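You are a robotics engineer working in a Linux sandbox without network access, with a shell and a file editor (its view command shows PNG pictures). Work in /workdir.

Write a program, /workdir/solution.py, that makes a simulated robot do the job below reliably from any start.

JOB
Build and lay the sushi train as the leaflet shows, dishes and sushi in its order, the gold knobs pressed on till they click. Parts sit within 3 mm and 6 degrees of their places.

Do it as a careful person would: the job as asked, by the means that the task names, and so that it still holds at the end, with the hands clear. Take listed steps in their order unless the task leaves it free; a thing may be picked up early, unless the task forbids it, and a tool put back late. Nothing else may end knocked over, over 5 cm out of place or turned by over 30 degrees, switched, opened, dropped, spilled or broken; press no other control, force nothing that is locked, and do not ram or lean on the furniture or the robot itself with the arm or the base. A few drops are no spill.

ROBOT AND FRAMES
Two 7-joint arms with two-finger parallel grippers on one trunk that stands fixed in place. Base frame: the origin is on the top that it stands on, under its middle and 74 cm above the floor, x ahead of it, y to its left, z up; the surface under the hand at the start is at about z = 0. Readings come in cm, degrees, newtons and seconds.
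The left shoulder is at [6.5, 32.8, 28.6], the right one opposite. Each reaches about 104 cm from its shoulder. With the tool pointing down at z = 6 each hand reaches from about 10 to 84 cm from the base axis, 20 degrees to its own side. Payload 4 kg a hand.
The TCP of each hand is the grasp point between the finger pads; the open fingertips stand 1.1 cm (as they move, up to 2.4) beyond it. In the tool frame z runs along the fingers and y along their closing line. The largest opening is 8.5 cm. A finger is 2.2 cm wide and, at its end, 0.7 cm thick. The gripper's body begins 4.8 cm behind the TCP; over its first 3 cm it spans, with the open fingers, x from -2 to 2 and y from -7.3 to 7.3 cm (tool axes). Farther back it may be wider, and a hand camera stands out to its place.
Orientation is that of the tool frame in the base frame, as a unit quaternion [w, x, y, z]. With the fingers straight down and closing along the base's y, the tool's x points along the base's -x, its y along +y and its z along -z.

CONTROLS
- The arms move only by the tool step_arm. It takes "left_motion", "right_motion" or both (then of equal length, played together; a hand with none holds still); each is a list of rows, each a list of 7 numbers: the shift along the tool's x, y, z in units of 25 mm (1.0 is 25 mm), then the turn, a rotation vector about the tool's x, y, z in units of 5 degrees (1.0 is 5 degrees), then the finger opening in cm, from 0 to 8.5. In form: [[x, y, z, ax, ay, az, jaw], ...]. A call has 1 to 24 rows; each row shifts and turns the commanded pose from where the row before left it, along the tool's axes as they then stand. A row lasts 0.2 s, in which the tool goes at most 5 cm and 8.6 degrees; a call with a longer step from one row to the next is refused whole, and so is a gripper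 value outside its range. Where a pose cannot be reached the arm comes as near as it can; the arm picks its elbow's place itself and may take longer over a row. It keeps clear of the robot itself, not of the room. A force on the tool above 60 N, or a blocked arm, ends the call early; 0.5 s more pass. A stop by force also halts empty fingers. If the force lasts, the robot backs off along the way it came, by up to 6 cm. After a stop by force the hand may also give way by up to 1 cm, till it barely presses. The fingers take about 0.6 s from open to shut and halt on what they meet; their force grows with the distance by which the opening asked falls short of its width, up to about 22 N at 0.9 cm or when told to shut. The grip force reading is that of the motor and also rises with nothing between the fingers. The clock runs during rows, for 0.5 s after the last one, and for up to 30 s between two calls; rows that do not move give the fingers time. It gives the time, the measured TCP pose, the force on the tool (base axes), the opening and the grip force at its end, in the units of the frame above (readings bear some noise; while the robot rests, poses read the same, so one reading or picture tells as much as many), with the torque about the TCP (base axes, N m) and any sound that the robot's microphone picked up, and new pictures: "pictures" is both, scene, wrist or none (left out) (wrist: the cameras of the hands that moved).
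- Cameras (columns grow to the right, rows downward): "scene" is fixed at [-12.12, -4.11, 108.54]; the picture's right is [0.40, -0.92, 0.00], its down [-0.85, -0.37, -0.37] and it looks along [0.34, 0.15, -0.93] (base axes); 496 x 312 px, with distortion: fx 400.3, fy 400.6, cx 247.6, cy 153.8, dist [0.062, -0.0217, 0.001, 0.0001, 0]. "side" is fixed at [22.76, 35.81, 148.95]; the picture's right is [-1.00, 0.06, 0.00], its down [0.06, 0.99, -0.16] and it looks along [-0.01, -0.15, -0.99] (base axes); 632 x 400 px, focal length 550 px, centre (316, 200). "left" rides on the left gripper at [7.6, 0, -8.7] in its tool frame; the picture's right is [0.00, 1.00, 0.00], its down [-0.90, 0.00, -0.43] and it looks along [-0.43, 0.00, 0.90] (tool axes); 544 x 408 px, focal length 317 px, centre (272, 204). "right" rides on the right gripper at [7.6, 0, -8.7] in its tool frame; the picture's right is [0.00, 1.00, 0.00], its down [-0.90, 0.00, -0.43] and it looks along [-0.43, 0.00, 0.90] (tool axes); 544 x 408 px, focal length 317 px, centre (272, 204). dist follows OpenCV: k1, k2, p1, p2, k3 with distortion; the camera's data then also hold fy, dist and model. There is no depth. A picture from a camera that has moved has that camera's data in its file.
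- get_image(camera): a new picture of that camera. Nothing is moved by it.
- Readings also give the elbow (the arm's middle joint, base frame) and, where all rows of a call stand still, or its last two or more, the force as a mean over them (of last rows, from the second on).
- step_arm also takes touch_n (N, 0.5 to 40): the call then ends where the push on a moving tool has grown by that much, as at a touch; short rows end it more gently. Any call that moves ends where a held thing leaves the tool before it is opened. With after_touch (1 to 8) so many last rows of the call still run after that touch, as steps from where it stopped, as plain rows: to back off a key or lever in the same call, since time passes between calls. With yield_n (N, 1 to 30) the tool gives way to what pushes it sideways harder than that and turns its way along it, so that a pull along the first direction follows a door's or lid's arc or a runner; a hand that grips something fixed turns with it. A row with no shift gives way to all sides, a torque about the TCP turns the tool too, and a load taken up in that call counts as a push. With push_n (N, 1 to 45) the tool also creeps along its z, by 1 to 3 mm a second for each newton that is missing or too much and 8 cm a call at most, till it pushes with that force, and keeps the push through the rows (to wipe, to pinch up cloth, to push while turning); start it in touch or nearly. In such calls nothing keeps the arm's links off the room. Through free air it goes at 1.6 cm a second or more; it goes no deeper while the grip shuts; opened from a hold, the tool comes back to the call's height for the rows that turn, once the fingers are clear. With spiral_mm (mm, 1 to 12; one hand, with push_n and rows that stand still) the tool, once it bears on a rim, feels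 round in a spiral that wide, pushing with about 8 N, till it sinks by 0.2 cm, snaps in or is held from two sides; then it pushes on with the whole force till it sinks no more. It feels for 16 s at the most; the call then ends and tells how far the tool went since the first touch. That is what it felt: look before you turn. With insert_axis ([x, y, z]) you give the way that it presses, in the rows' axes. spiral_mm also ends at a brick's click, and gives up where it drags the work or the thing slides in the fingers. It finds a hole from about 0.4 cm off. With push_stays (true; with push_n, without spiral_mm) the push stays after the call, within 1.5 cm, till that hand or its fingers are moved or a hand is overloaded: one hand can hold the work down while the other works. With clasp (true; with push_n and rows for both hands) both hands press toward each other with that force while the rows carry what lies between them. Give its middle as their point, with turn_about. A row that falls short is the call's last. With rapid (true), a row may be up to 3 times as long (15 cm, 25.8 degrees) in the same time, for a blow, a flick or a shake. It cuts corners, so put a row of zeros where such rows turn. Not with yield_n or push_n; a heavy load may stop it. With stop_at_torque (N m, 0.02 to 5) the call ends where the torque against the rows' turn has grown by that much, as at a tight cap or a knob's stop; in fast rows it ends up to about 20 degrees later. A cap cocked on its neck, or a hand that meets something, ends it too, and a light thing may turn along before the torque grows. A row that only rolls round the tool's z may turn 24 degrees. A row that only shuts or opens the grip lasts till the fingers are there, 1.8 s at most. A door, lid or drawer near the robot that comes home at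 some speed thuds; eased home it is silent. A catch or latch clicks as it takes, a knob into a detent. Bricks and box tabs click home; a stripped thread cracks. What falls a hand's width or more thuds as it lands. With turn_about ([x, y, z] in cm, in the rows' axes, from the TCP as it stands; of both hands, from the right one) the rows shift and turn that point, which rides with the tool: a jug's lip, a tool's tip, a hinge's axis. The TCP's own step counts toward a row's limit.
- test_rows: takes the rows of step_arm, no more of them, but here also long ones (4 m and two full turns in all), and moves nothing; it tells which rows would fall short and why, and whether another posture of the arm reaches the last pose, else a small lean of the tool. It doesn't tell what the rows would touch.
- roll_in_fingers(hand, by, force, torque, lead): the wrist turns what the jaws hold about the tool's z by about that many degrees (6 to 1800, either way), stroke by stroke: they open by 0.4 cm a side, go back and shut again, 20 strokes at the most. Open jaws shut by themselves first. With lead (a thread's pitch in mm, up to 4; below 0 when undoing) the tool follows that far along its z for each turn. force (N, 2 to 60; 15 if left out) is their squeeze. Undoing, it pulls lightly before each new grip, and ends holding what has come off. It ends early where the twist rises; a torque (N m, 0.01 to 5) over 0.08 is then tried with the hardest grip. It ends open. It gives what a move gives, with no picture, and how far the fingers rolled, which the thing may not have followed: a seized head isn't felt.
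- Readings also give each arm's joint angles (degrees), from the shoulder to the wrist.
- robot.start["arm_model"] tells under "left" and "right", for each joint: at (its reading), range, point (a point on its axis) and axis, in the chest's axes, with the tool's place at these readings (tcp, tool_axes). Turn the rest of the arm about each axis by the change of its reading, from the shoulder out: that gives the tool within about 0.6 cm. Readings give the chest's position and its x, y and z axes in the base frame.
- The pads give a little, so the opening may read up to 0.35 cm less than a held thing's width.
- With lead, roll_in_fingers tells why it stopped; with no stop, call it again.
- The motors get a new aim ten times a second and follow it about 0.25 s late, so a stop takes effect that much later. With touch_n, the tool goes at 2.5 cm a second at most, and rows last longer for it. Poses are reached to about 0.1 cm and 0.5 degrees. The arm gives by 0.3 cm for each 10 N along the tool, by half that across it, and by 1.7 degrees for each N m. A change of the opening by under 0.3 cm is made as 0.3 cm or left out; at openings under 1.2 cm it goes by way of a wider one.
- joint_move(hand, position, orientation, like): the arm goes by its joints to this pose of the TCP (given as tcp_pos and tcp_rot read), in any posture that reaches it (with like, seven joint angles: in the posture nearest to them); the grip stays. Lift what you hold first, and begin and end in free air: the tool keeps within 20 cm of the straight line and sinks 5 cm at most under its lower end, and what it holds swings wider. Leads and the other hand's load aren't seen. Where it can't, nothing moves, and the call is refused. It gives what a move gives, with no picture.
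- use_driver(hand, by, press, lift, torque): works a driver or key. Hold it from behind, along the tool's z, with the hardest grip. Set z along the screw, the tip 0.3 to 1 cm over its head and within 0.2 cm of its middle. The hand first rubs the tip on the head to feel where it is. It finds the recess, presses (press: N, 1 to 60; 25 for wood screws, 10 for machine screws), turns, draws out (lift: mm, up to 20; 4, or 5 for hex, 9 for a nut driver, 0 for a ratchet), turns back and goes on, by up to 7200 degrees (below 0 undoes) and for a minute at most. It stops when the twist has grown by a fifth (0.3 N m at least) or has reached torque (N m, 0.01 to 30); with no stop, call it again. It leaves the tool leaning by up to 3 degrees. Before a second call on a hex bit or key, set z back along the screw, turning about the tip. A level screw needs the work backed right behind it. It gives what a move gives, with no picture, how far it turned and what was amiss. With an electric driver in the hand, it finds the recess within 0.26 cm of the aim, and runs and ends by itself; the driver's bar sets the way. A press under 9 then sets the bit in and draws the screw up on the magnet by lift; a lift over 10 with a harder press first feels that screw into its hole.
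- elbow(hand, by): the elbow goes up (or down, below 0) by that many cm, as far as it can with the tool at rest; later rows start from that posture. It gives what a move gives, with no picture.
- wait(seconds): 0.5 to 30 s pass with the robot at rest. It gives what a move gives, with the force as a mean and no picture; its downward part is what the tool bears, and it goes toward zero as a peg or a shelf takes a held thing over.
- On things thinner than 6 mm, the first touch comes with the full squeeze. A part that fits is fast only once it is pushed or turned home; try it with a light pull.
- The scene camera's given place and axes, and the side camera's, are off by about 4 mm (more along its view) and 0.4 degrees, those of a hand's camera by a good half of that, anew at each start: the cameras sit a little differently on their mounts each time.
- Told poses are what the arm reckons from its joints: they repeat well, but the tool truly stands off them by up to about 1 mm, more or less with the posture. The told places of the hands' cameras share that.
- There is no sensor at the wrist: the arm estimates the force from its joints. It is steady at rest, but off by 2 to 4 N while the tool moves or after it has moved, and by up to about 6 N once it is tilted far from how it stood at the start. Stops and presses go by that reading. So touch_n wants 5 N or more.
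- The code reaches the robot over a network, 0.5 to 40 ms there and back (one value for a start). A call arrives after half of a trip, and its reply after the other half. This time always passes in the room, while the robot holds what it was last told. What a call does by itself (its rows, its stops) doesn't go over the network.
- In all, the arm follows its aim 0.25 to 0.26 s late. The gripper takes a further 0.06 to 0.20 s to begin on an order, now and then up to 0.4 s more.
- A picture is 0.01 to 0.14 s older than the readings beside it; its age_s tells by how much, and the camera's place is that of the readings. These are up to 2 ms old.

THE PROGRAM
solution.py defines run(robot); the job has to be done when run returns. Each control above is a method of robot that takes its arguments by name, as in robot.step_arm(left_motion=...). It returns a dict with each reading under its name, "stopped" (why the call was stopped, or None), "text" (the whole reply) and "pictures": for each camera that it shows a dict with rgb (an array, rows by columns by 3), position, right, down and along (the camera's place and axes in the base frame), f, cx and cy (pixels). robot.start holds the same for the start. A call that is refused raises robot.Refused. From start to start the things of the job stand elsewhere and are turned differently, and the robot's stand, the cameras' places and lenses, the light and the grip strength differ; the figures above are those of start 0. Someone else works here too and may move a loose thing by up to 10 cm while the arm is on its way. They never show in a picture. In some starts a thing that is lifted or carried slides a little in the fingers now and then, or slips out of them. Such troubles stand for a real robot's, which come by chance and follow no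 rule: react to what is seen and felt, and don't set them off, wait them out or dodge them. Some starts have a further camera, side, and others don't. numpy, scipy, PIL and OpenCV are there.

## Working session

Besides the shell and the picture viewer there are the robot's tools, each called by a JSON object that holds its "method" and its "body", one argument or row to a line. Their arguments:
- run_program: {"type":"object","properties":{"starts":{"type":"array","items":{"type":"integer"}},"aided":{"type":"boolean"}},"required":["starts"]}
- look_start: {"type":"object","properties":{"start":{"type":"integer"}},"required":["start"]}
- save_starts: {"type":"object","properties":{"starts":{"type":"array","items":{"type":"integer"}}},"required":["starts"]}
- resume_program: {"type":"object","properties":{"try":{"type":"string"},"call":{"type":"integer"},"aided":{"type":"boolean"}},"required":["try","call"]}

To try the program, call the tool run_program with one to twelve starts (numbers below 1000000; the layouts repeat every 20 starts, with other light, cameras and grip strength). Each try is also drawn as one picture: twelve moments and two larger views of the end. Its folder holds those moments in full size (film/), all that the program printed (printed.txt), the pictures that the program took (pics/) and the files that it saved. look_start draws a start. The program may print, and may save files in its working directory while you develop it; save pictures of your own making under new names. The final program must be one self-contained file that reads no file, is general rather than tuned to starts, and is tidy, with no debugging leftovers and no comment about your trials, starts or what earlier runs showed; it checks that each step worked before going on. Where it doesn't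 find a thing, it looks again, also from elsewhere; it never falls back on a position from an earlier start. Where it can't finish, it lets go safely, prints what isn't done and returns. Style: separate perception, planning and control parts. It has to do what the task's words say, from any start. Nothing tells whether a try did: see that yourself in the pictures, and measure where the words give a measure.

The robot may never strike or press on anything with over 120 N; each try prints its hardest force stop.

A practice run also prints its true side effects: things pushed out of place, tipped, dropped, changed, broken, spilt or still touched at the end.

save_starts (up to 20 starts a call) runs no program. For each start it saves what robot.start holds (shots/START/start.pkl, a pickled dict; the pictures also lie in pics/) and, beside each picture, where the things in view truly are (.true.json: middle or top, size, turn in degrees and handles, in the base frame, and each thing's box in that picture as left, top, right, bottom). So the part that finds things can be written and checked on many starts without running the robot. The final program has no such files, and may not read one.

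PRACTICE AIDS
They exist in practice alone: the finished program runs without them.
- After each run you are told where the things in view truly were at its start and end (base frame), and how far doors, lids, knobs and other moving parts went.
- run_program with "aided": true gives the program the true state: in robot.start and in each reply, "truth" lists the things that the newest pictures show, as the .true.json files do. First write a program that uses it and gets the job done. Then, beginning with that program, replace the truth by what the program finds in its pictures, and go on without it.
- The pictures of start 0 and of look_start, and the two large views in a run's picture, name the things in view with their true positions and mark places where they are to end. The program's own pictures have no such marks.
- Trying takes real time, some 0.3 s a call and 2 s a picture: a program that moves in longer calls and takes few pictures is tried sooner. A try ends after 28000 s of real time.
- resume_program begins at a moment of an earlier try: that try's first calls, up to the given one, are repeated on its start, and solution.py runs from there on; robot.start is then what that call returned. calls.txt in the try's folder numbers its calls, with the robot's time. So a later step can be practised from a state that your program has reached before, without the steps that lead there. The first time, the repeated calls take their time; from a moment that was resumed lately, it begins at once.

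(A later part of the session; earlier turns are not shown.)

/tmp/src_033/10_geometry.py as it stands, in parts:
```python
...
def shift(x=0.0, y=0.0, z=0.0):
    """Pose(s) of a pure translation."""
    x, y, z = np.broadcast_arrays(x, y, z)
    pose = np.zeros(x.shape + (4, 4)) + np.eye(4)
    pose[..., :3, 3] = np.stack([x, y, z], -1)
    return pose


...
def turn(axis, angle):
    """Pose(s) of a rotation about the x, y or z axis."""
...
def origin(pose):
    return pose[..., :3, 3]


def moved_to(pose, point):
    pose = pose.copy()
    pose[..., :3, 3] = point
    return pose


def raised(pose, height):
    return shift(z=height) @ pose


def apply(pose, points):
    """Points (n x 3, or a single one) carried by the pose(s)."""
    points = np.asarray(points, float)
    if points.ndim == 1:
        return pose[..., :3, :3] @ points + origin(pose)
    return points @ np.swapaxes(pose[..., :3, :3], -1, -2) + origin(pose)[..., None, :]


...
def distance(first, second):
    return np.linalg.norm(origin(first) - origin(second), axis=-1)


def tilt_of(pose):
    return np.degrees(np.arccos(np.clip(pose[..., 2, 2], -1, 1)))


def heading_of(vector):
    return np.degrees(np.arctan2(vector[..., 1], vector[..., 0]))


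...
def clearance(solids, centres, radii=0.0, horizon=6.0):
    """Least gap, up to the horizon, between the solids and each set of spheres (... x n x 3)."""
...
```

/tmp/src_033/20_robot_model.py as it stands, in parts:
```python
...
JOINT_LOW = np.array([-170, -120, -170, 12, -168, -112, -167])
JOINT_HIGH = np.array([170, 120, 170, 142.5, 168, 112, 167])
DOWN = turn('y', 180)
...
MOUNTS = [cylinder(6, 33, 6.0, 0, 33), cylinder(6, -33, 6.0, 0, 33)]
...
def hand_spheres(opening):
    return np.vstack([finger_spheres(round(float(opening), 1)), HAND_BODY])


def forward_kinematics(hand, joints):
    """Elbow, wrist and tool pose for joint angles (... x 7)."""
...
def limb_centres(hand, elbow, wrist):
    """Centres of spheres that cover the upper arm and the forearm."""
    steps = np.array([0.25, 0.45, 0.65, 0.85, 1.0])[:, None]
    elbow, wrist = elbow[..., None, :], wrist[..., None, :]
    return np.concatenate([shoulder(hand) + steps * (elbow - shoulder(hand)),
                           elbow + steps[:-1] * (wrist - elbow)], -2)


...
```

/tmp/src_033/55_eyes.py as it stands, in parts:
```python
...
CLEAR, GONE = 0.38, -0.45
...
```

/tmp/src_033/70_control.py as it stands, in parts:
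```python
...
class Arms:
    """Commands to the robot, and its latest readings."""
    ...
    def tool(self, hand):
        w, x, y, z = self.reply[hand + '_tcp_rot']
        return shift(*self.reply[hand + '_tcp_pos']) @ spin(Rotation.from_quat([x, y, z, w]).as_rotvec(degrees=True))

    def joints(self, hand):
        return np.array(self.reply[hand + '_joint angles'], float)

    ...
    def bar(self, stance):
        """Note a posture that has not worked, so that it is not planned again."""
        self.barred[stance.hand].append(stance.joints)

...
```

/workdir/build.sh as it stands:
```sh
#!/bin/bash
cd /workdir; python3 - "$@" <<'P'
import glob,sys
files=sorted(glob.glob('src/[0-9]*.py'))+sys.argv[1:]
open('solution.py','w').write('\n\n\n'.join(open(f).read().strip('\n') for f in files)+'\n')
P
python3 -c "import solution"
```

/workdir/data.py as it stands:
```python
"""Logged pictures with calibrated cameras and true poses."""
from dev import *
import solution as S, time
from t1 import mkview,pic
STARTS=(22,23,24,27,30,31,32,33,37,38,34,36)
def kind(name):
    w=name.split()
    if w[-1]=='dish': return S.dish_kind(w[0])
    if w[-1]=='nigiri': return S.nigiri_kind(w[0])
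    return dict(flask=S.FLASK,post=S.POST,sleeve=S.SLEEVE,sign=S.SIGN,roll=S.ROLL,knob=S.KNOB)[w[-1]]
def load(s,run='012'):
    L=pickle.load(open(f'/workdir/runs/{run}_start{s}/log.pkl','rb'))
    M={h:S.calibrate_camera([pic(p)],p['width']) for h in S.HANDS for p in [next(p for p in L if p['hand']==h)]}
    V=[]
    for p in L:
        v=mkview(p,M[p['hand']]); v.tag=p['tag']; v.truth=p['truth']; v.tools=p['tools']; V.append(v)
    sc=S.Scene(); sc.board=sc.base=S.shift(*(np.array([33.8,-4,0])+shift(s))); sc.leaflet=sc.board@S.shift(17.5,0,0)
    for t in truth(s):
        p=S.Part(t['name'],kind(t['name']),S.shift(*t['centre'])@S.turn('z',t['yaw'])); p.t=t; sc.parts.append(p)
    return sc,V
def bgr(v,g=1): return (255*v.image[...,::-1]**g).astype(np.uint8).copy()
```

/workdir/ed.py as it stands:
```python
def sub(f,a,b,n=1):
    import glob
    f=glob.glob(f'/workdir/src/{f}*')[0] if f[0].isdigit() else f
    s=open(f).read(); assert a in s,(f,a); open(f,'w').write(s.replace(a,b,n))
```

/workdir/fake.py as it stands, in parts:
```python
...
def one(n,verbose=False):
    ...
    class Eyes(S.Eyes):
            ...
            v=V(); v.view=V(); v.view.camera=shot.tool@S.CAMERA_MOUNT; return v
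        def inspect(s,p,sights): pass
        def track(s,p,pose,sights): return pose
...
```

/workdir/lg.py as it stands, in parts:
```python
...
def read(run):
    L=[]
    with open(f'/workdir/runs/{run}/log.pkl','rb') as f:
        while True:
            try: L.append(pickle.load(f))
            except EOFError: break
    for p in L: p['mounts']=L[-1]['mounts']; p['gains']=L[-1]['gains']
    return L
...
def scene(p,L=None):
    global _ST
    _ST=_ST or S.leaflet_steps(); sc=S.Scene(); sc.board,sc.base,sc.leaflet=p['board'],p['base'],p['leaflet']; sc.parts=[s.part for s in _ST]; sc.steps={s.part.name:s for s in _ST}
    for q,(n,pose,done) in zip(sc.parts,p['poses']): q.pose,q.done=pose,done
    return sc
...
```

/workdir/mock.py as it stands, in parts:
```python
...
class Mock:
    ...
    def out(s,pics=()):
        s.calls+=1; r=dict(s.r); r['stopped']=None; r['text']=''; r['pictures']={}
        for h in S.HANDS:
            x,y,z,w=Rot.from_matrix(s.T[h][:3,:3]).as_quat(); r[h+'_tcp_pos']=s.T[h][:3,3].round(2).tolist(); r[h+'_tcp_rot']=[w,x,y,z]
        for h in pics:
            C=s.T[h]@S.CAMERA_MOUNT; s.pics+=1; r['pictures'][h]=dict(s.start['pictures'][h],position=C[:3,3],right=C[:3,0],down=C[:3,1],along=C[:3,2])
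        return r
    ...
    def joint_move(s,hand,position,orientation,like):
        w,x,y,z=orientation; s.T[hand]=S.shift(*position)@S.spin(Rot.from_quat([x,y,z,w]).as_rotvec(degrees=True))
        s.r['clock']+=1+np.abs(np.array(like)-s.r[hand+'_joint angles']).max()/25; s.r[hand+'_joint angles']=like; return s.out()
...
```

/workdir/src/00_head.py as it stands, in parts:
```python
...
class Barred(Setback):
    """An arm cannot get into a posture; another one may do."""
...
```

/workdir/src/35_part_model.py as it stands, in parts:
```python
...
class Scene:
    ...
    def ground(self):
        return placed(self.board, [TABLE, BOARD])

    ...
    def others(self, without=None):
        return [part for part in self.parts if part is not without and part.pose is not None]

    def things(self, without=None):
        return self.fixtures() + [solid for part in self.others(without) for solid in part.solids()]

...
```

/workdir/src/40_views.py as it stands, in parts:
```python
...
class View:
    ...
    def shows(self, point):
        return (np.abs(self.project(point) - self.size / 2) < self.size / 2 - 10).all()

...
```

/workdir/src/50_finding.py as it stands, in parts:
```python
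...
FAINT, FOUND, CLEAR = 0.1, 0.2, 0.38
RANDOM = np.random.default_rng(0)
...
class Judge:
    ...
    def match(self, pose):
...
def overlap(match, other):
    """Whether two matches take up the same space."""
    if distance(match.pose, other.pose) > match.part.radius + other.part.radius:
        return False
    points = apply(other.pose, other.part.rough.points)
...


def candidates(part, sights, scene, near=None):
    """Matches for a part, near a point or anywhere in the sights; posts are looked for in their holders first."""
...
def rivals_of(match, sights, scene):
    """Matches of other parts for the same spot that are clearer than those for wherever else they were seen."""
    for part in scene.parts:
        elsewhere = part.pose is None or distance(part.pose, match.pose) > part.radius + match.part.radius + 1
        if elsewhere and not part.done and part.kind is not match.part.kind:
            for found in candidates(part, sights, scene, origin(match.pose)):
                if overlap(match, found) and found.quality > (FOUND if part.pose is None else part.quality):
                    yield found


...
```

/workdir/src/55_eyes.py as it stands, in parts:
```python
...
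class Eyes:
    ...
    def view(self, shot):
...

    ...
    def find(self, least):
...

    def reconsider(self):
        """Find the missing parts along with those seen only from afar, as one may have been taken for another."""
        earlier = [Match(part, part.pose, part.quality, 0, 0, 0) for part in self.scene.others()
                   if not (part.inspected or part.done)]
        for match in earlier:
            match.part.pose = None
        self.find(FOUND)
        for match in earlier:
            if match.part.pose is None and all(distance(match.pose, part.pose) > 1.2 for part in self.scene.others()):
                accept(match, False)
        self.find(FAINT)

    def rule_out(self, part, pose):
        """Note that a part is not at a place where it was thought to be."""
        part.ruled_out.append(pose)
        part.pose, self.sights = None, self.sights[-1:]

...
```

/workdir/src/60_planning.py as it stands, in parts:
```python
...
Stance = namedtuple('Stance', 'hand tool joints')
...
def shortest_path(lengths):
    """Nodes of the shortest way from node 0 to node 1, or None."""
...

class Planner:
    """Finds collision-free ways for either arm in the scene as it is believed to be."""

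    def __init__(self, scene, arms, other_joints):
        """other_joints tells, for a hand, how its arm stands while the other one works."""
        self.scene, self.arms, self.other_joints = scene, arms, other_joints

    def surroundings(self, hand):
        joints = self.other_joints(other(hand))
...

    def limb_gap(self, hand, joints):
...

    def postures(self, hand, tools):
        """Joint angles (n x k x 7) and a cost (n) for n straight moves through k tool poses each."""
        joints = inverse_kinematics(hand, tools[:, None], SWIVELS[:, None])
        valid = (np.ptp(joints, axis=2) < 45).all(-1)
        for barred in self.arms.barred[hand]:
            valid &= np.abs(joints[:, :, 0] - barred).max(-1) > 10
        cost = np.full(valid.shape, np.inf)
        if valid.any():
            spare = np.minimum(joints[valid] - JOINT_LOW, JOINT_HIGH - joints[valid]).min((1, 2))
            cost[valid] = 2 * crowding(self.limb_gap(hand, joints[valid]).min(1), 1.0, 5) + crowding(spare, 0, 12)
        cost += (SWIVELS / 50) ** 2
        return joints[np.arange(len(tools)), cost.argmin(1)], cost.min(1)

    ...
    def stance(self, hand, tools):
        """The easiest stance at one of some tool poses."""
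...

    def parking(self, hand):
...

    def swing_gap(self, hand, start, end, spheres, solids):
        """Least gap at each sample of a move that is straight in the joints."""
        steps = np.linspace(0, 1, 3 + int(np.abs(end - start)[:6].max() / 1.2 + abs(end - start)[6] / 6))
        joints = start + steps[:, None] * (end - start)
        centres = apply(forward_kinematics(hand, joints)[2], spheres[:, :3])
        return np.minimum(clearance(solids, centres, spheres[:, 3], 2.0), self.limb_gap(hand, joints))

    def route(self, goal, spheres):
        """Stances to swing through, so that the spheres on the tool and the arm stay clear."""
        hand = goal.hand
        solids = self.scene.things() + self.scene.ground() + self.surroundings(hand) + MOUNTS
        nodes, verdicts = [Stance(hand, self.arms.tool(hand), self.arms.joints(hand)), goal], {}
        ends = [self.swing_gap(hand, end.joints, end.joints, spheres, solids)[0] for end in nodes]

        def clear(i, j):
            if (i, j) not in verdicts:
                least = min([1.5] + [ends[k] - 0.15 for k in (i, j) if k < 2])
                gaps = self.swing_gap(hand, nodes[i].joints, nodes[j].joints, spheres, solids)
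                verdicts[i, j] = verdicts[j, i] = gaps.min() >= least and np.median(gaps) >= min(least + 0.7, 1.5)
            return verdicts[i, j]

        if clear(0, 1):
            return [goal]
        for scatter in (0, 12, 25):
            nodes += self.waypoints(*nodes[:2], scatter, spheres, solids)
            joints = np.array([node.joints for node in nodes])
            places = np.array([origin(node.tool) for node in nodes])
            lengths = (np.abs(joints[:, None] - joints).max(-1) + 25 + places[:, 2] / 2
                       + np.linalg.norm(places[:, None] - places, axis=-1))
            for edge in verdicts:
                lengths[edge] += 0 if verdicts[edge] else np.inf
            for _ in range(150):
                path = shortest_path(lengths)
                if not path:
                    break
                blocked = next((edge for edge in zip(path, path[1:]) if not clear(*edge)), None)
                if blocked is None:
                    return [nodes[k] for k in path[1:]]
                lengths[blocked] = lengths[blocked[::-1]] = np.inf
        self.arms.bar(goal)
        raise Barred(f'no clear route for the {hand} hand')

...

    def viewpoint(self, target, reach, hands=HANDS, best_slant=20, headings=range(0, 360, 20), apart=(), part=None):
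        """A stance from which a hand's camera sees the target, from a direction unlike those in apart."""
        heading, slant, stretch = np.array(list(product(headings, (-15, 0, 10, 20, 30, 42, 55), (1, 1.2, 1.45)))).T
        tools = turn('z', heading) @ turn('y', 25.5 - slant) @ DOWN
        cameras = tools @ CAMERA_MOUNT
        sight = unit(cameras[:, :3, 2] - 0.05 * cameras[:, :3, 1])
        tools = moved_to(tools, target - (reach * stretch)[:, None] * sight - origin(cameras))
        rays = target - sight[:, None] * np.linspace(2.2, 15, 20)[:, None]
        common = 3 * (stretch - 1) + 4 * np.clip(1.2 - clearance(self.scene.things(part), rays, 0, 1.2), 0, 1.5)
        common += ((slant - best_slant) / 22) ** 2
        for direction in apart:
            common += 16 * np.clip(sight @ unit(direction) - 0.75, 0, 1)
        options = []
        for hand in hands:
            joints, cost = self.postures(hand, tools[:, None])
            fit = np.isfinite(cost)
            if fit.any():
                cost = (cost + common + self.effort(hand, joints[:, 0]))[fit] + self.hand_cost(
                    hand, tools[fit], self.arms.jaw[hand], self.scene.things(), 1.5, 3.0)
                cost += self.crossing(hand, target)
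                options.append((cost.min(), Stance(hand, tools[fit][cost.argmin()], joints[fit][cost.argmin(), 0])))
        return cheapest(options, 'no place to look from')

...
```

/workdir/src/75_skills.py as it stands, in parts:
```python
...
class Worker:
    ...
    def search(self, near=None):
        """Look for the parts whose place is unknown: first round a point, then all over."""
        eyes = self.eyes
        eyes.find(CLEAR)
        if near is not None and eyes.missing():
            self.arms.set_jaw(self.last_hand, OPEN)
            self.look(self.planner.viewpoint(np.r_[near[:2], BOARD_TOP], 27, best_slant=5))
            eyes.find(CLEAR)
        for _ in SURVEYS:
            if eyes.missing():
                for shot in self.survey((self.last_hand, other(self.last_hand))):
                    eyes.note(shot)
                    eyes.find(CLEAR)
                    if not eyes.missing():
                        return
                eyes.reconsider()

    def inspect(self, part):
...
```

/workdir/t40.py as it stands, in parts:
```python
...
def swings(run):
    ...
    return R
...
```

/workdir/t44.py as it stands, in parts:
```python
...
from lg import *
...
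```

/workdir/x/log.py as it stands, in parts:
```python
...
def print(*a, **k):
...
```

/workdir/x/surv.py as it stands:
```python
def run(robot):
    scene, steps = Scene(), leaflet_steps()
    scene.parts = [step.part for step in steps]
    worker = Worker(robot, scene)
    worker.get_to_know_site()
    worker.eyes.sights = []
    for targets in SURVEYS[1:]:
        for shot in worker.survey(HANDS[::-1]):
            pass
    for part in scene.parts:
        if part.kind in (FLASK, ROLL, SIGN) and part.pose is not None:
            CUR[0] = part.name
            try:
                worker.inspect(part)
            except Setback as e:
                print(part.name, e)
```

View /workdir/v/m.png

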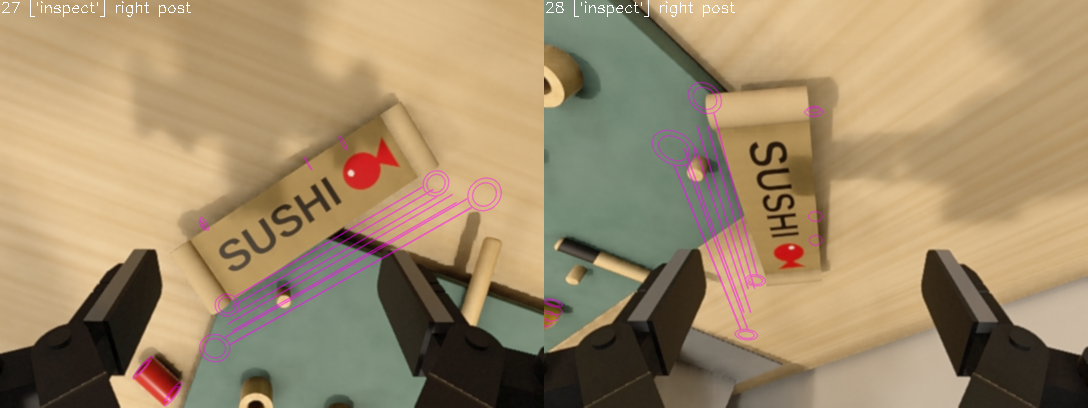

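```bash
cd /workdir && export OMP_NUM_THREADS=1 OPENBLAS_NUM_THREADS=1; python3 - <<'E'
from ed import sub
sub('50',"""        elsewhere = part.pose is None or distance(part.pose, match.pose) > part.radius + match.part.radius + 1
        if elsewhere and not part.done and part.kind is not match.part.kind:
            for found in candidates(part, sights, scene, origin(match.pose)):
                if overlap(match, found) and found.quality > (FOUND if part.pose is None else part.quality):
                    yield found
""","""        if not part.done and part.kind is not match.part.kind:
            for found in candidates(part, sights, scene, origin(match.pose)):
                clearer = part.pose is None or (distance(part.pose, found.pose) > 1.5 and found.quality > part.quality)
                if clearer and found.quality > FOUND and overlap(match, found):
                    yield found
""")
s=open('src/55_eyes.py').read()
a=s.index('    def reconsider('); b=s.index('    def rule_out')
s=s[:a]+'''    def reconsider(self, least):
        """Find the missing parts along with the loose ones in sight, which may have been mistaken or knocked."""
        earlier = {part: part.pose for part in self.scene.others()
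                   if not part.done and any(sight.view.shows(origin(part.pose)) for sight in self.sights)}
        for part in earlier:
            part.pose = None
        self.find(least)
        for part, pose in earlier.items():
            if part.pose is None and all(distance(pose, found.pose) > 1.2 for found in self.scene.others()):
                part.pose = pose

'''+s[b:]
open('src/55_eyes.py','w').write(s)
sub('75',"""best_slant=5))
            eyes.find(CLEAR)""","""best_slant=5))
            eyes.reconsider(CLEAR)""")
sub('75',"""                eyes.reconsider()
""","""                eyes.reconsider(FOUND)
                eyes.find(FAINT)
""")
E
./build.sh; tail -4 runs/033_start117/calls.txt | cut -c1-300; cat > t55.py <<'E'
from lg import *
from mock import Mock
L=read('033_start117'); p=L[-1]; sc=scene(p); m=Mock(17); arms=S.Arms(m)
sw=[l.split() for l in open('runs/033_start117/swings.txt')]
for h in S.HANDS:
    q=np.array([l for l in sw if l[1]==h][-1][9:],float); T=S.forward_kinematics(h,q)[2]; m.joint_move(h,S.origin(T).tolist(),np.roll(S.Rotation.from_matrix(T[:3,:3]).as_quat(),1).tolist(),q.tolist()); arms.reply.update(m.out())
hold=p['held'][2] if p['held'] else None
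print(p['tag'],p['held'] and p['held'][:2]); T=arms.tool('right'); print(T, 180-S.tilt_of(T))
g=[x for x in L if x['held']][-1] if hold is None else p
R=S.Planner(sc,arms,arms.joints); q=arms.joints('right'); e,w,t=S.forward_kinematics('right',q); print(e,w)
sph=S.hand_spheres(2.4); solids=sc.things()+sc.ground()+R.surroundings('right')+S.MOUNTS
print('limb',R.limb_gap('right',q[None]),[ (k,S.clearance([s],S.apply(t,sph[:,:3]),sph[:,3]).round(2)) for k,s in enumerate(solids) if S.clearance([s],S.apply(t,sph[:,:3]),sph[:,3])<2.5])
print([S.clearance([s],S.limb_centres('right',e,w),5.).round(1) for s in R.surroundings('right')])
sc.steps['roll sushi'].part.pose=S.shift(40,-26.3,2.45)
P=S.Planner(sc,arms,lambda h:None)
goal=P.viewpoint(np.array([40,-26.3,2.45]),17,best_slant=25,part=sc.steps['roll sushi'].part); print(goal.hand,goal.joints)
for w in (2.4,8.5):
  for g in (goal,P.parking('right')):
    try: print(len(R.route(g,S.hand_spheres(w))))
    except S.Setback as e: print(e)
print(R.swing_gap('right',q,goal.joints,sph,solids))
E
python3 t55.py
```

```text
616 1334.6 s step_arm
617 1337.1 s step_arm
618 1338.2 s step_arm
619 1339.8 s step_arm
['close_on', 'pick', 'set_upright'] None
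[[ -0.557   0.5    -0.664  41.12 ]
 [  0.321   0.866   0.383 -26.84 ]
 [  0.766   0.     -0.642   9.45 ]
 [  0.      0.      0.      1.   ]] 50.03124227103109
[ 39.327 -48.188  49.311] [ 61.661 -38.704  29.334]
limb [5.189] []
[np.float64(6.0), np.float64(6.0), np.float64(5.2), np.float64(6.0), np.float64(6.0), np.float64(6.0), np.float64(6.0), np.float64(6.0), np.float64(6.0), np.float64(6.0), np.float64(6.0), np.float64(6.0)]
right [ 37.2    24.595  35.445 130.579 -34.647  27.835  45.75 ]
no clear route for the right hand
no clear route for the right hand
no clear route for the right hand
2
[ 2.     2.     2.     2.     2.     2.     2.     2.     2.     2.     2.     1.957  1.672  1.389  1.108  0.829  0.551  0.275  0.001 -0.272 -0.542 -0.811 -1.078 -1.344 -1.607 -1.869 -2.128 -2.386
 -2.642 -2.896 -3.148 -3.398 -3.646 -3.892 -4.136 -4.378 -4.618 -4.756 -4.508 -4.205 -3.896 -3.58  -3.258 -2.929 -2.596 -2.256 -1.911 -1.561 -1.206 -0.846 -0.937 -1.073 -1.164 -1.206 -1.195 -1.132
 -1.02  -0.86  -0.659 -0.422 -0.153  0.143  0.461  0.798  1.15   1.515  1.89   2.     2.     2.     2.     2.     2.     2.     2.     2.     2.   ]
```

```bash
cd /workdir && export OMP_NUM_THREADS=1 OPENBLAS_NUM_THREADS=1; python3 - <<'E'
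s=open('src/60_planning.py').read()
a=s.index('    def swing_gap('); b=s.index('    def viewpoint(')
s=s[:a]+'''    def route(self, goal, spheres):
        """Stances to swing through, so that the spheres on the tool and the arm stay clear."""
        hand = goal.hand
        roadmap = Roadmap(self, Stance(hand, self.arms.tool(hand), self.arms.joints(hand)), goal, spheres)
        if roadmap.clear(0, 1):
            return [goal]
        for joints in self.waypoints(roadmap.nodes[0], goal):
            roadmap.add(joints)
        path = roadmap.shortest(range(len(roadmap.nodes))) or roadmap.shortest(roadmap.explore())
        if not path:
            self.arms.bar(goal)
            raise Barred(f'no clear route for the {hand} hand')
        return path

    def waypoints(self, start, goal):
        """Joint angles above a move's ends, between them and on the way so far."""
        hand, tools, middle = goal.hand, [], (origin(start.tool) + origin(goal.tool)) / 2
        for end in (start.tool, goal.tool):
            level = turn('z', heading_of(end[:3, 1]) - 90) @ DOWN
            tools += [moved_to(end, [*end[:2, 3], z]) for z in (17, 21.5, 26, 30) if z > end[2, 3] + 1]
            tools += [raised(end, 4), raised(end, -5), raised(end, -11)]
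            for x, y in (middle[:2], end[:2, 3] - [7, 0], (self.scene.board[0, 3] - 10, middle[1]),
                         (self.scene.board[0, 3] - 12, end[1, 3])):
                tools += [moved_to(level, [x, y, height]) for height in (15, 20, 24, 28)]
        joints, cost = self.postures(hand, np.array(tools)[:, None])
        return [stance.joints for stance in self.arms.trail[hand][-8:]] + list(joints[np.isfinite(cost), 0])

'''+s[b:]
a=s.index('class Planner:')
s=s[:a]+'''class Roadmap:
    """Free stances of one arm, joined by swings that are straight in the joints; the first two are a move's ends."""

    def __init__(self, planner, start, goal, spheres):
        scene = planner.scene
        self.planner, self.hand, self.spheres = planner, goal.hand, spheres
        self.solids = scene.things() + scene.ground() + planner.surroundings(goal.hand) + MOUNTS
        self.nodes, self.verdicts = [start, goal], {}
        self.margins = [min(gap - 0.15, 1.5) for gap in self.gaps(np.array([start.joints, goal.joints]))]

    def gaps(self, joints):
        centres = apply(forward_kinematics(self.hand, joints)[2], self.spheres[:, :3])
        return np.minimum(clearance(self.solids, centres, self.spheres[:, 3], 2.0),
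                          self.planner.limb_gap(self.hand, joints))

    def add(self, joints):
        """Take in a stance if it is free; tells whether it is."""
        tool = forward_kinematics(self.hand, joints)[2]
        free = (tool[2, 2] < -0.42 and tool[2, 3] < 34 and ((joints > JOINT_LOW) & (joints < JOINT_HIGH)).all()
                and not self.planner.is_barred(self.hand, joints) and self.gaps(joints[None])[0] > 1.7)
        if free:
            self.nodes.append(Stance(self.hand, tool, joints))
            self.margins.append(1.5)
        return free

    def clear(self, i, j):
        """Whether the swing between two nodes keeps its distance; it may be as tight as a move's end, but not for long."""
        if (i, j) not in self.verdicts:
            start, way = self.nodes[i].joints, self.nodes[j].joints - self.nodes[i].joints
            steps = np.linspace(0, 1, 3 + int(np.abs(way)[:6].max() / 1.2 + abs(way[6]) / 6))
            gaps, least = self.gaps(start + steps[:, None] * way), min(self.margins[i], self.margins[j])
            self.verdicts[i, j] = self.verdicts[j, i] = gaps.min() >= least and np.median(gaps) >= min(least + 0.7, 1.5)
        return self.verdicts[i, j]

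    def shortest(self, among):
        """The stances along the shortest clear way that leads through some of these nodes, or None."""
        nodes = [self.nodes[k] for k in among]
        joints, places = np.array([node.joints for node in nodes]), np.array([origin(node.tool) for node in nodes])
        lengths = (np.abs(joints[:, None] - joints).max(-1) + np.linalg.norm(places[:, None] - places, axis=-1)
                   + 25 + places[:, 2] / 2)
        for _ in range(300):
            path = shortest_path(lengths)
            if not path:
                return None
            blocked = next(((i, j) for i, j in zip(path, path[1:]) if not self.clear(among[i], among[j])), None)
            if blocked is None:
                return [nodes[k] for k in path[1:]]
            lengths[blocked] = lengths[blocked[::-1]] = np.inf

    def explore(self):
        """Grow random trees from both ends until they meet; tells the ends and the nodes on the way between them."""
        trees = [{0: []}, {1: []}]
        start, goal = (node.joints for node in self.nodes[:2])
        for _ in range(1200):
            aim = start + RANDOM.uniform(-0.2, 1.2) * (goal - start) + RANDOM.normal(0, 25, 7)
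            tip = self.extend(trees[0], aim, 1)
            other_tip = self.extend(trees[1], self.nodes[tip].joints, 8)
            if self.clear(tip, other_tip):
                return [0, 1] + trees[0][tip] + trees[1][other_tip]
            trees.reverse()
        return [0, 1]

    def extend(self, tree, aim, steps):
        """Grow a tree, which lists the way to each of its nodes, towards some joint angles; tells the last node."""
        tip = min(tree, key=lambda k: np.linalg.norm(self.nodes[k].joints - aim))
        for _ in range(steps):
            way, new = aim - self.nodes[tip].joints, len(self.nodes)
            if not (self.add(self.nodes[tip].joints + way / max(np.abs(way).max() / 18, 1.2)) and self.clear(tip, new)):
                break
            tree[new], tip = tree[tip] + [new], new
        return tip


'''+s[a:]
s=s.replace('''        valid = (np.ptp(joints, axis=2) < 45).all(-1)
        for barred in self.arms.barred[hand]:
            valid &= np.abs(joints[:, :, 0] - barred).max(-1) > 10
''','''        valid = (np.ptp(joints, axis=2) < 45).all(-1) & ~self.is_barred(hand, joints[:, :, 0])
''')
s=s.replace('''    def postures(self''','''    def is_barred(self, hand, joints):
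        barred = np.reshape(self.arms.barred[hand], (-1, 7))
        return (np.abs(joints[..., None, :] - barred).max(-1) < 10).any(-1)

    def postures(self''')
open('src/60_planning.py','w').write(s)
E
./build.sh; sed -i '$d' t55.py; sed -i 's/try: print(len(R.route(g,S.hand_spheres(w))))/try: t0=time.time(); print([S.origin(n.tool).round().tolist() for n in R.route(g,S.hand_spheres(w))],time.time()-t0)/; s/for w in (2.4,8.5)/for w in (2.4,8.5)*3/' t55.py; python3 t55.py | tail -12
```

```text
no clear route for the right hand
[[36.0, -37.0, 12.0], [19.0, -47.0, 17.0], [26.0, -46.0, 22.0]] 0.5555250644683838
[[40.0, -33.0, 17.0], [28.0, -39.0, 9.0], [27.0, -41.0, 14.0], [38.0, -27.0, 9.0]] 2.2706146240234375
[[33.0, -44.0, 13.0], [22.0, -53.0, 15.0], [26.0, -46.0, 22.0]] 1.6528244018554688
[[49.0, -27.0, 29.0], [25.0, -45.0, 11.0], [21.0, -38.0, 16.0], [38.0, -27.0, 9.0]] 1.941533088684082
[[34.0, -40.0, 10.0], [31.0, -41.0, 18.0], [33.0, -43.0, 14.0], [26.0, -46.0, 22.0]] 1.1860787868499756
no clear route for the right hand
[[25.0, -38.0, 15.0], [26.0, -46.0, 22.0]] 0.6111524105072021
[[17.0, -47.0, 14.0], [29.0, -40.0, 12.0], [30.0, -26.0, 13.0], [38.0, -27.0, 9.0]] 2.4210197925567627
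[[34.0, -45.0, 9.0], [32.0, -42.0, 9.0], [29.0, -36.0, 14.0], [26.0, -46.0, 22.0]] 0.7122483253479004
[[24.0, -37.0, 11.0], [39.0, -33.0, 12.0], [38.0, -27.0, 9.0]] 3.338029623031616
[[35.0, -35.0, 17.0], [25.0, -45.0, 19.0], [23.0, -46.0, 17.0], [26.0, -46.0, 22.0]] 0.9076428413391113
```

```bash
cd /workdir && export OMP_NUM_THREADS=1 OPENBLAS_NUM_THREADS=1; python3 - <<'E'
from ed import sub
sub('60',"""        for _ in range(300):
            path = shortest_path(lengths)
            if not path:
                return None
""","""        while path := shortest_path(lengths):
""")
sub('60',"""            lengths[blocked] = lengths[blocked[::-1]] = np.inf
""","""            lengths[blocked] = lengths[blocked[::-1]] = np.inf
        return None
""")
E
./build.sh; python3 t55.py | tail -12; python3 --version; sed -n 108,114p runs/033_start117/events.txt | cut -c1-150; grep -B3 -A3 "no way to set" runs/033_start114/events.txt | cut -c1-150; cat runs/033*/events.txt | grep "##" | cut -c11- | sed 's/^[a-z ]*: //' | cut -c1-100| sort | uniq -c | sort -rn | head -30
```

```text
no clear route for the right hand
[[36.0, -37.0, 12.0], [19.0, -47.0, 17.0], [26.0, -46.0, 22.0]] 0.5796089172363281
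[[40.0, -33.0, 17.0], [28.0, -39.0, 9.0], [27.0, -41.0, 14.0], [38.0, -27.0, 9.0]] 2.348968029022217
[[33.0, -44.0, 13.0], [22.0, -53.0, 15.0], [26.0, -46.0, 22.0]] 1.7726595401763916
[[49.0, -27.0, 29.0], [25.0, -45.0, 11.0], [21.0, -38.0, 16.0], [38.0, -27.0, 9.0]] 2.013012647628784
[[34.0, -40.0, 10.0], [31.0, -41.0, 18.0], [33.0, -43.0, 14.0], [26.0, -46.0, 22.0]] 1.2329249382019043
no clear route for the right hand
[[25.0, -38.0, 15.0], [26.0, -46.0, 22.0]] 0.667769193649292
[[17.0, -47.0, 14.0], [29.0, -40.0, 12.0], [30.0, -26.0, 13.0], [38.0, -27.0, 9.0]] 2.8086776733398438
[[34.0, -45.0, 9.0], [32.0, -42.0, 9.0], [29.0, -36.0, 14.0], [26.0, -46.0, 22.0]] 0.8389072418212891
[[24.0, -37.0, 11.0], [39.0, -33.0, 12.0], [38.0, -27.0, 9.0]] 3.358699321746826
[[35.0, -35.0, 17.0], [25.0, -45.0, 19.0], [23.0, -46.0, 17.0], [26.0, -46.0, 22.0]] 0.8646602630615234
Python 3.13.15
1087.8    lower 0.31 F [-0.3, 1.2, 2.1] stop 
1097.5 inspect black dish [-10.7  -20.8    2.35] 0 #132
1097.5 pick black dish left [-10.7  -20.8    2.35] tilt 0 lean 10 open 1.6 #133
1110.1    got 3.55 18.3
1110.1 ## black dish: no way to set the black dish down
1117.8    lower 0.46 F [-0.4, 0.2, 3.0] stop 
1140.7 inspect black dish [ -5.29 -24.9    2.35] 0 #136
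 673.4 inspect green dish [-12.99 -31.47   2.35] 0 #85
 673.4 pick green dish right [-12.99 -31.47   2.35] tilt 0 lean 30 open 1.6 #86
 686.7    got 3.57 19.6
 686.7 ## green dish: no way to set the green dish down
 693.0    lower 0.46 F [-2.1, -0.6, 2.0] stop 
 701.4 inspect green dish [ -4.78 -35.07   2.35] 0 #89
 701.4 pick green dish right [ -4.78 -35.07   2.35] tilt 0 lean 10 open 1.6 #90
     19 no clear route for the right hand
     11 the soy flask is not where it was seen
     10 the sushi train is built and laid
      9 the soy flask is not found
      8 no way to get at the soy flask
      3 trying another posture, as no clear route for the right hand
      2 the left sleeve has slipped out of the fingers
      1 the white dish has slid in the fingers
      1 the white dish does not go into its place
      1 the sign has slipped out of the fingers
      1 the sign has slid in the fingers
      1 the right sleeve is not where it was seen
      1 the right post is not where it was seen
      1 the right post has slipped out of the fingers
      1 the carrot sushi has slid in the fingers
      1 soy flask, left post, right post, left sleeve, right sleeve, sign, left knob, right knob, red dish, 
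      1 roll sushi, beetroot sushi, cucumber sushi
      1 no way to set the green dish down
      1 no way to set the black dish down
      1 Setback('the soy flask could not be put in its place')
      1 Setback('the roll sushi could not be put in its place')
```

```bash
cd /workdir && export OMP_NUM_THREADS=1 OPENBLAS_NUM_THREADS=1; cat > t56.py <<'E'
exec(open('t55.py').read().split('for w in (2.4')[0].replace('print(','(lambda *a:0)('))
for k in range(12):
    t0=time.time(); M=S.Roadmap(R,S.Stance('right',arms.tool('right'),q),goal,S.hand_spheres(2.4)); n=[0]; f=M.extend
    def ext(tree,aim,st): n[0]+=1; n.append((1 in tree,len(tree))); return f(tree,aim,st)
    M.extend=ext; E=M.explore(); P=M.shortest(E); print(M.margins[:2],n[0]//2,n[-2:],len(E),P and len(P),round(time.time()-t0,1))
E
python3 t56.py
```

```text
[1.5, 1.5] 1200 [(True, 97), (False, 26)] 2 None 4.7
[1.5, 1.5] 1096 [(True, 86), (False, 27)] 19 4 4.7
[1.5, 1.5] 813 [(False, 18), (True, 77)] 23 4 4.1
[1.5, 1.5] 1200 [(True, 94), (False, 21)] 2 None 4.4
[1.5, 1.5] 966 [(True, 83), (False, 13)] 22 3 4.0
[1.5, 1.5] 1200 [(True, 111), (False, 19)] 2 None 4.8
[1.5, 1.5] 1200 [(True, 101), (False, 23)] 2 None 5.0
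[1.5, 1.5] 1200 [(True, 107), (False, 25)] 2 None 4.7
[1.5, 1.5] 699 [(False, 21), (True, 62)] 19 4 3.3
[1.5, 1.5] 320 [(True, 35), (False, 11)] 20 4 1.5
[1.5, 1.5] 1200 [(True, 93), (False, 23)] 2 None 4.7
[1.5, 1.5] 947 [(False, 22), (True, 78)] 21 3 3.7
```

```bash
cd /workdir && export OMP_NUM_THREADS=1 OPENBLAS_NUM_THREADS=1; python3 - <<'E'
from ed import sub
sub('60',"""        start, goal = (node.joints for node in self.nodes[:2])
        for _ in range(1200):
            aim = start + RANDOM.uniform(-0.2, 1.2) * (goal - start) + RANDOM.normal(0, 25, 7)
            tip = self.extend(trees[0], aim, 1)
""","""        for _ in range(2000):
            own, other_side = (self.nodes[RANDOM.choice(list(tree))].joints for tree in trees)
            tip = self.extend(trees[0], own + RANDOM.random() ** 2 * (other_side - own) + RANDOM.normal(0, 16, 7), 2)
""")
E
./build.sh; python3 t56.py
```

```text
[1.5, 1.5] 185 [(False, 9), (True, 30)] 22 3 1.0
[1.5, 1.5] 579 [(False, 27), (True, 114)] 28 4 3.0
[1.5, 1.5] 111 [(False, 11), (True, 19)] 22 3 0.7
[1.5, 1.5] 385 [(False, 24), (True, 97)] 30 3 2.3
[1.5, 1.5] 509 [(False, 32), (True, 118)] 33 4 3.6
[1.5, 1.5] 843 [(False, 51), (True, 173)] 31 4 4.4
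[1.5, 1.5] 183 [(False, 10), (True, 46)] 22 3 1.1
[1.5, 1.5] 97 [(False, 5), (True, 17)] 17 4 0.5
[1.5, 1.5] 262 [(True, 56), (False, 12)] 23 3 1.3
[1.5, 1.5] 551 [(False, 30), (True, 129)] 28 5 3.4
[1.5, 1.5] 154 [(True, 29), (False, 19)] 25 4 1.0
[1.5, 1.5] 146 [(True, 34), (False, 14)] 23 4 1.0
```

```bash
cd /workdir && export OMP_NUM_THREADS=1 OPENBLAS_NUM_THREADS=1; sed -i 's/def inspect(s,p,sights): pass/def inspect(s,p,sights): p.inspected=True/' fake.py
time python3 fake.py 2>&1 | cut -c1-220
```

```text
0 cpu10 clock2163 soy flask:l0
   lask: the soy flask is not found | soy flask: the soy flask is not found | soy flask: the soy flask is not found | giving up: Setback('the soy flask could not be put in its place') | not done: soy flask, left post, ri
1 cpu10 clock2100 soy flask:l10
   lask: the soy flask is not found | soy flask: the soy flask is not found | soy flask: the soy flask is not found | giving up: Setback('the soy flask could not be put in its place') | not done: soy flask, left post, ri
2 cpu10 clock2098 soy flask:l0
   lask: the soy flask is not found | soy flask: the soy flask is not found | soy flask: the soy flask is not found | giving up: Setback('the soy flask could not be put in its place') | not done: soy flask, left post, ri
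3 cpu11 clock2120 soy flask:r0
   lask: the soy flask is not found | soy flask: the soy flask is not found | soy flask: the soy flask is not found | giving up: Setback('the soy flask could not be put in its place') | not done: soy flask, left post, ri
4 cpu11 clock2277 soy flask:l20
   lask: the soy flask is not found | soy flask: the soy flask is not found | soy flask: the soy flask is not found | giving up: Setback('the soy flask could not be put in its place') | not done: soy flask, left post, ri
5 cpu13 clock2260 soy flask:r10
   lask: the soy flask is not found | soy flask: the soy flask is not found | soy flask: the soy flask is not found | giving up: Setback('the soy flask could not be put in its place') | not done: soy flask, left post, ri
6 cpu9 clock2014 soy flask:l0
   lask: the soy flask is not found | soy flask: the soy flask is not found | soy flask: the soy flask is not found | giving up: Setback('the soy flask could not be put in its place') | not done: soy flask, left post, ri
7 cpu37 clock2418 soy flask:l0
   lask: the soy flask is not found | soy flask: the soy flask is not found | soy flask: the soy flask is not found | giving up: Setback('the soy flask could not be put in its place') | not done: soy flask, left post, ri
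8 cpu10 clock2117 soy flask:r0
   lask: the soy flask is not found | soy flask: the soy flask is not found | soy flask: the soy flask is not found | giving up: Setback('the soy flask could not be put in its place') | not done: soy flask, left post, ri
9 cpu11 clock2194 soy flask:r0
   lask: the soy flask is not found | soy flask: the soy flask is not found | soy flask: the soy flask is not found | giving up: Setback('the soy flask could not be put in its place') | not done: soy flask, left post, ri
10 cpu11 clock2073 soy flask:l20
   lask: the soy flask is not found | soy flask: the soy flask is not found | soy flask: the soy flask is not found | giving up: Setback('the soy flask could not be put in its place') | not done: soy flask, left post, ri
11 cpu10 clock2121 soy flask:l0
   lask: the soy flask is not found | soy flask: the soy flask is not found | soy flask: the soy flask is not found | giving up: Setback('the soy flask could not be put in its place') | not done: soy flask, left post, ri
12 cpu10 clock2077 soy flask:l10
   lask: the soy flask is not found | soy flask: the soy flask is not found | soy flask: the soy flask is not found | giving up: Setback('the soy flask could not be put in its place') | not done: soy flask, left post, ri
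13 cpu11 clock2093 soy flask:r48
   lask: the soy flask is not found | soy flask: the soy flask is not found | soy flask: the soy flask is not found | giving up: Setback('the soy flask could not be put in its place') | not done: soy flask, left post, ri
14 cpu12 clock2200 soy flask:l0
   lask: the soy flask is not found | soy flask: the soy flask is not found | soy flask: the soy flask is not found | giving up: Setback('the soy flask could not be put in its place') | not done: soy flask, left post, ri
15 cpu10 clock2080 soy flask:l0
   lask: the soy flask is not found | soy flask: the soy flask is not found | soy flask: the soy flask is not found | giving up: Setback('the soy flask could not be put in its place') | not done: soy flask, left post, ri
16 cpu12 clock2113 soy flask:r0
   lask: the soy flask is not found | soy flask: the soy flask is not found | soy flask: the soy flask is not found | giving up: Setback('the soy flask could not be put in its place') | not done: soy flask, left post, ri
17 cpu15 clock2282 soy flask:r10
   lask: the soy flask is not found | soy flask: the soy flask is not found | soy flask: the soy flask is not found | giving up: Setback('the soy flask could not be put in its place') | not done: soy flask, left post, ri
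18 cpu12 clock2133 soy flask:l46
   lask: the soy flask is not found | soy flask: the soy flask is not found | soy flask: the soy flask is not found | giving up: Setback('the soy flask could not be put in its place') | not done: soy flask, left post, ri
19 cpu11 clock2022 soy flask:l0
   lask: the soy flask is not found | soy flask: the soy flask is not found | soy flask: the soy flask is not found | giving up: Setback('the soy flask could not be put in its place') | not done: soy flask, left post, ri
real	2m7.312s
user	4m0.536s
sys	0m2.516s
```

```bash
cd /workdir && export OMP_NUM_THREADS=1 OPENBLAS_NUM_THREADS=1; time python3 t47.py
```

```text
033_start117 soy flask NONE
40 runs, cpu 11.0 {'flask': [0.21, 0.33, 0.57], 'post': [0.19, 0.34, 0.46], 'sleeve': [0.64, 0.68, 0.8], 'sign': [0.5, 0.52, 0.69], 'knob': [0.68, 0.69, 0.77], 'dish': [0.58, 0.63, 0.88], 'nigiri': [0.32, 0.66, 0.78], 'roll': [0.49, 0.51, 0.6]}
real	4m6.632s
user	7m51.163s
sys	0m1.059s
```

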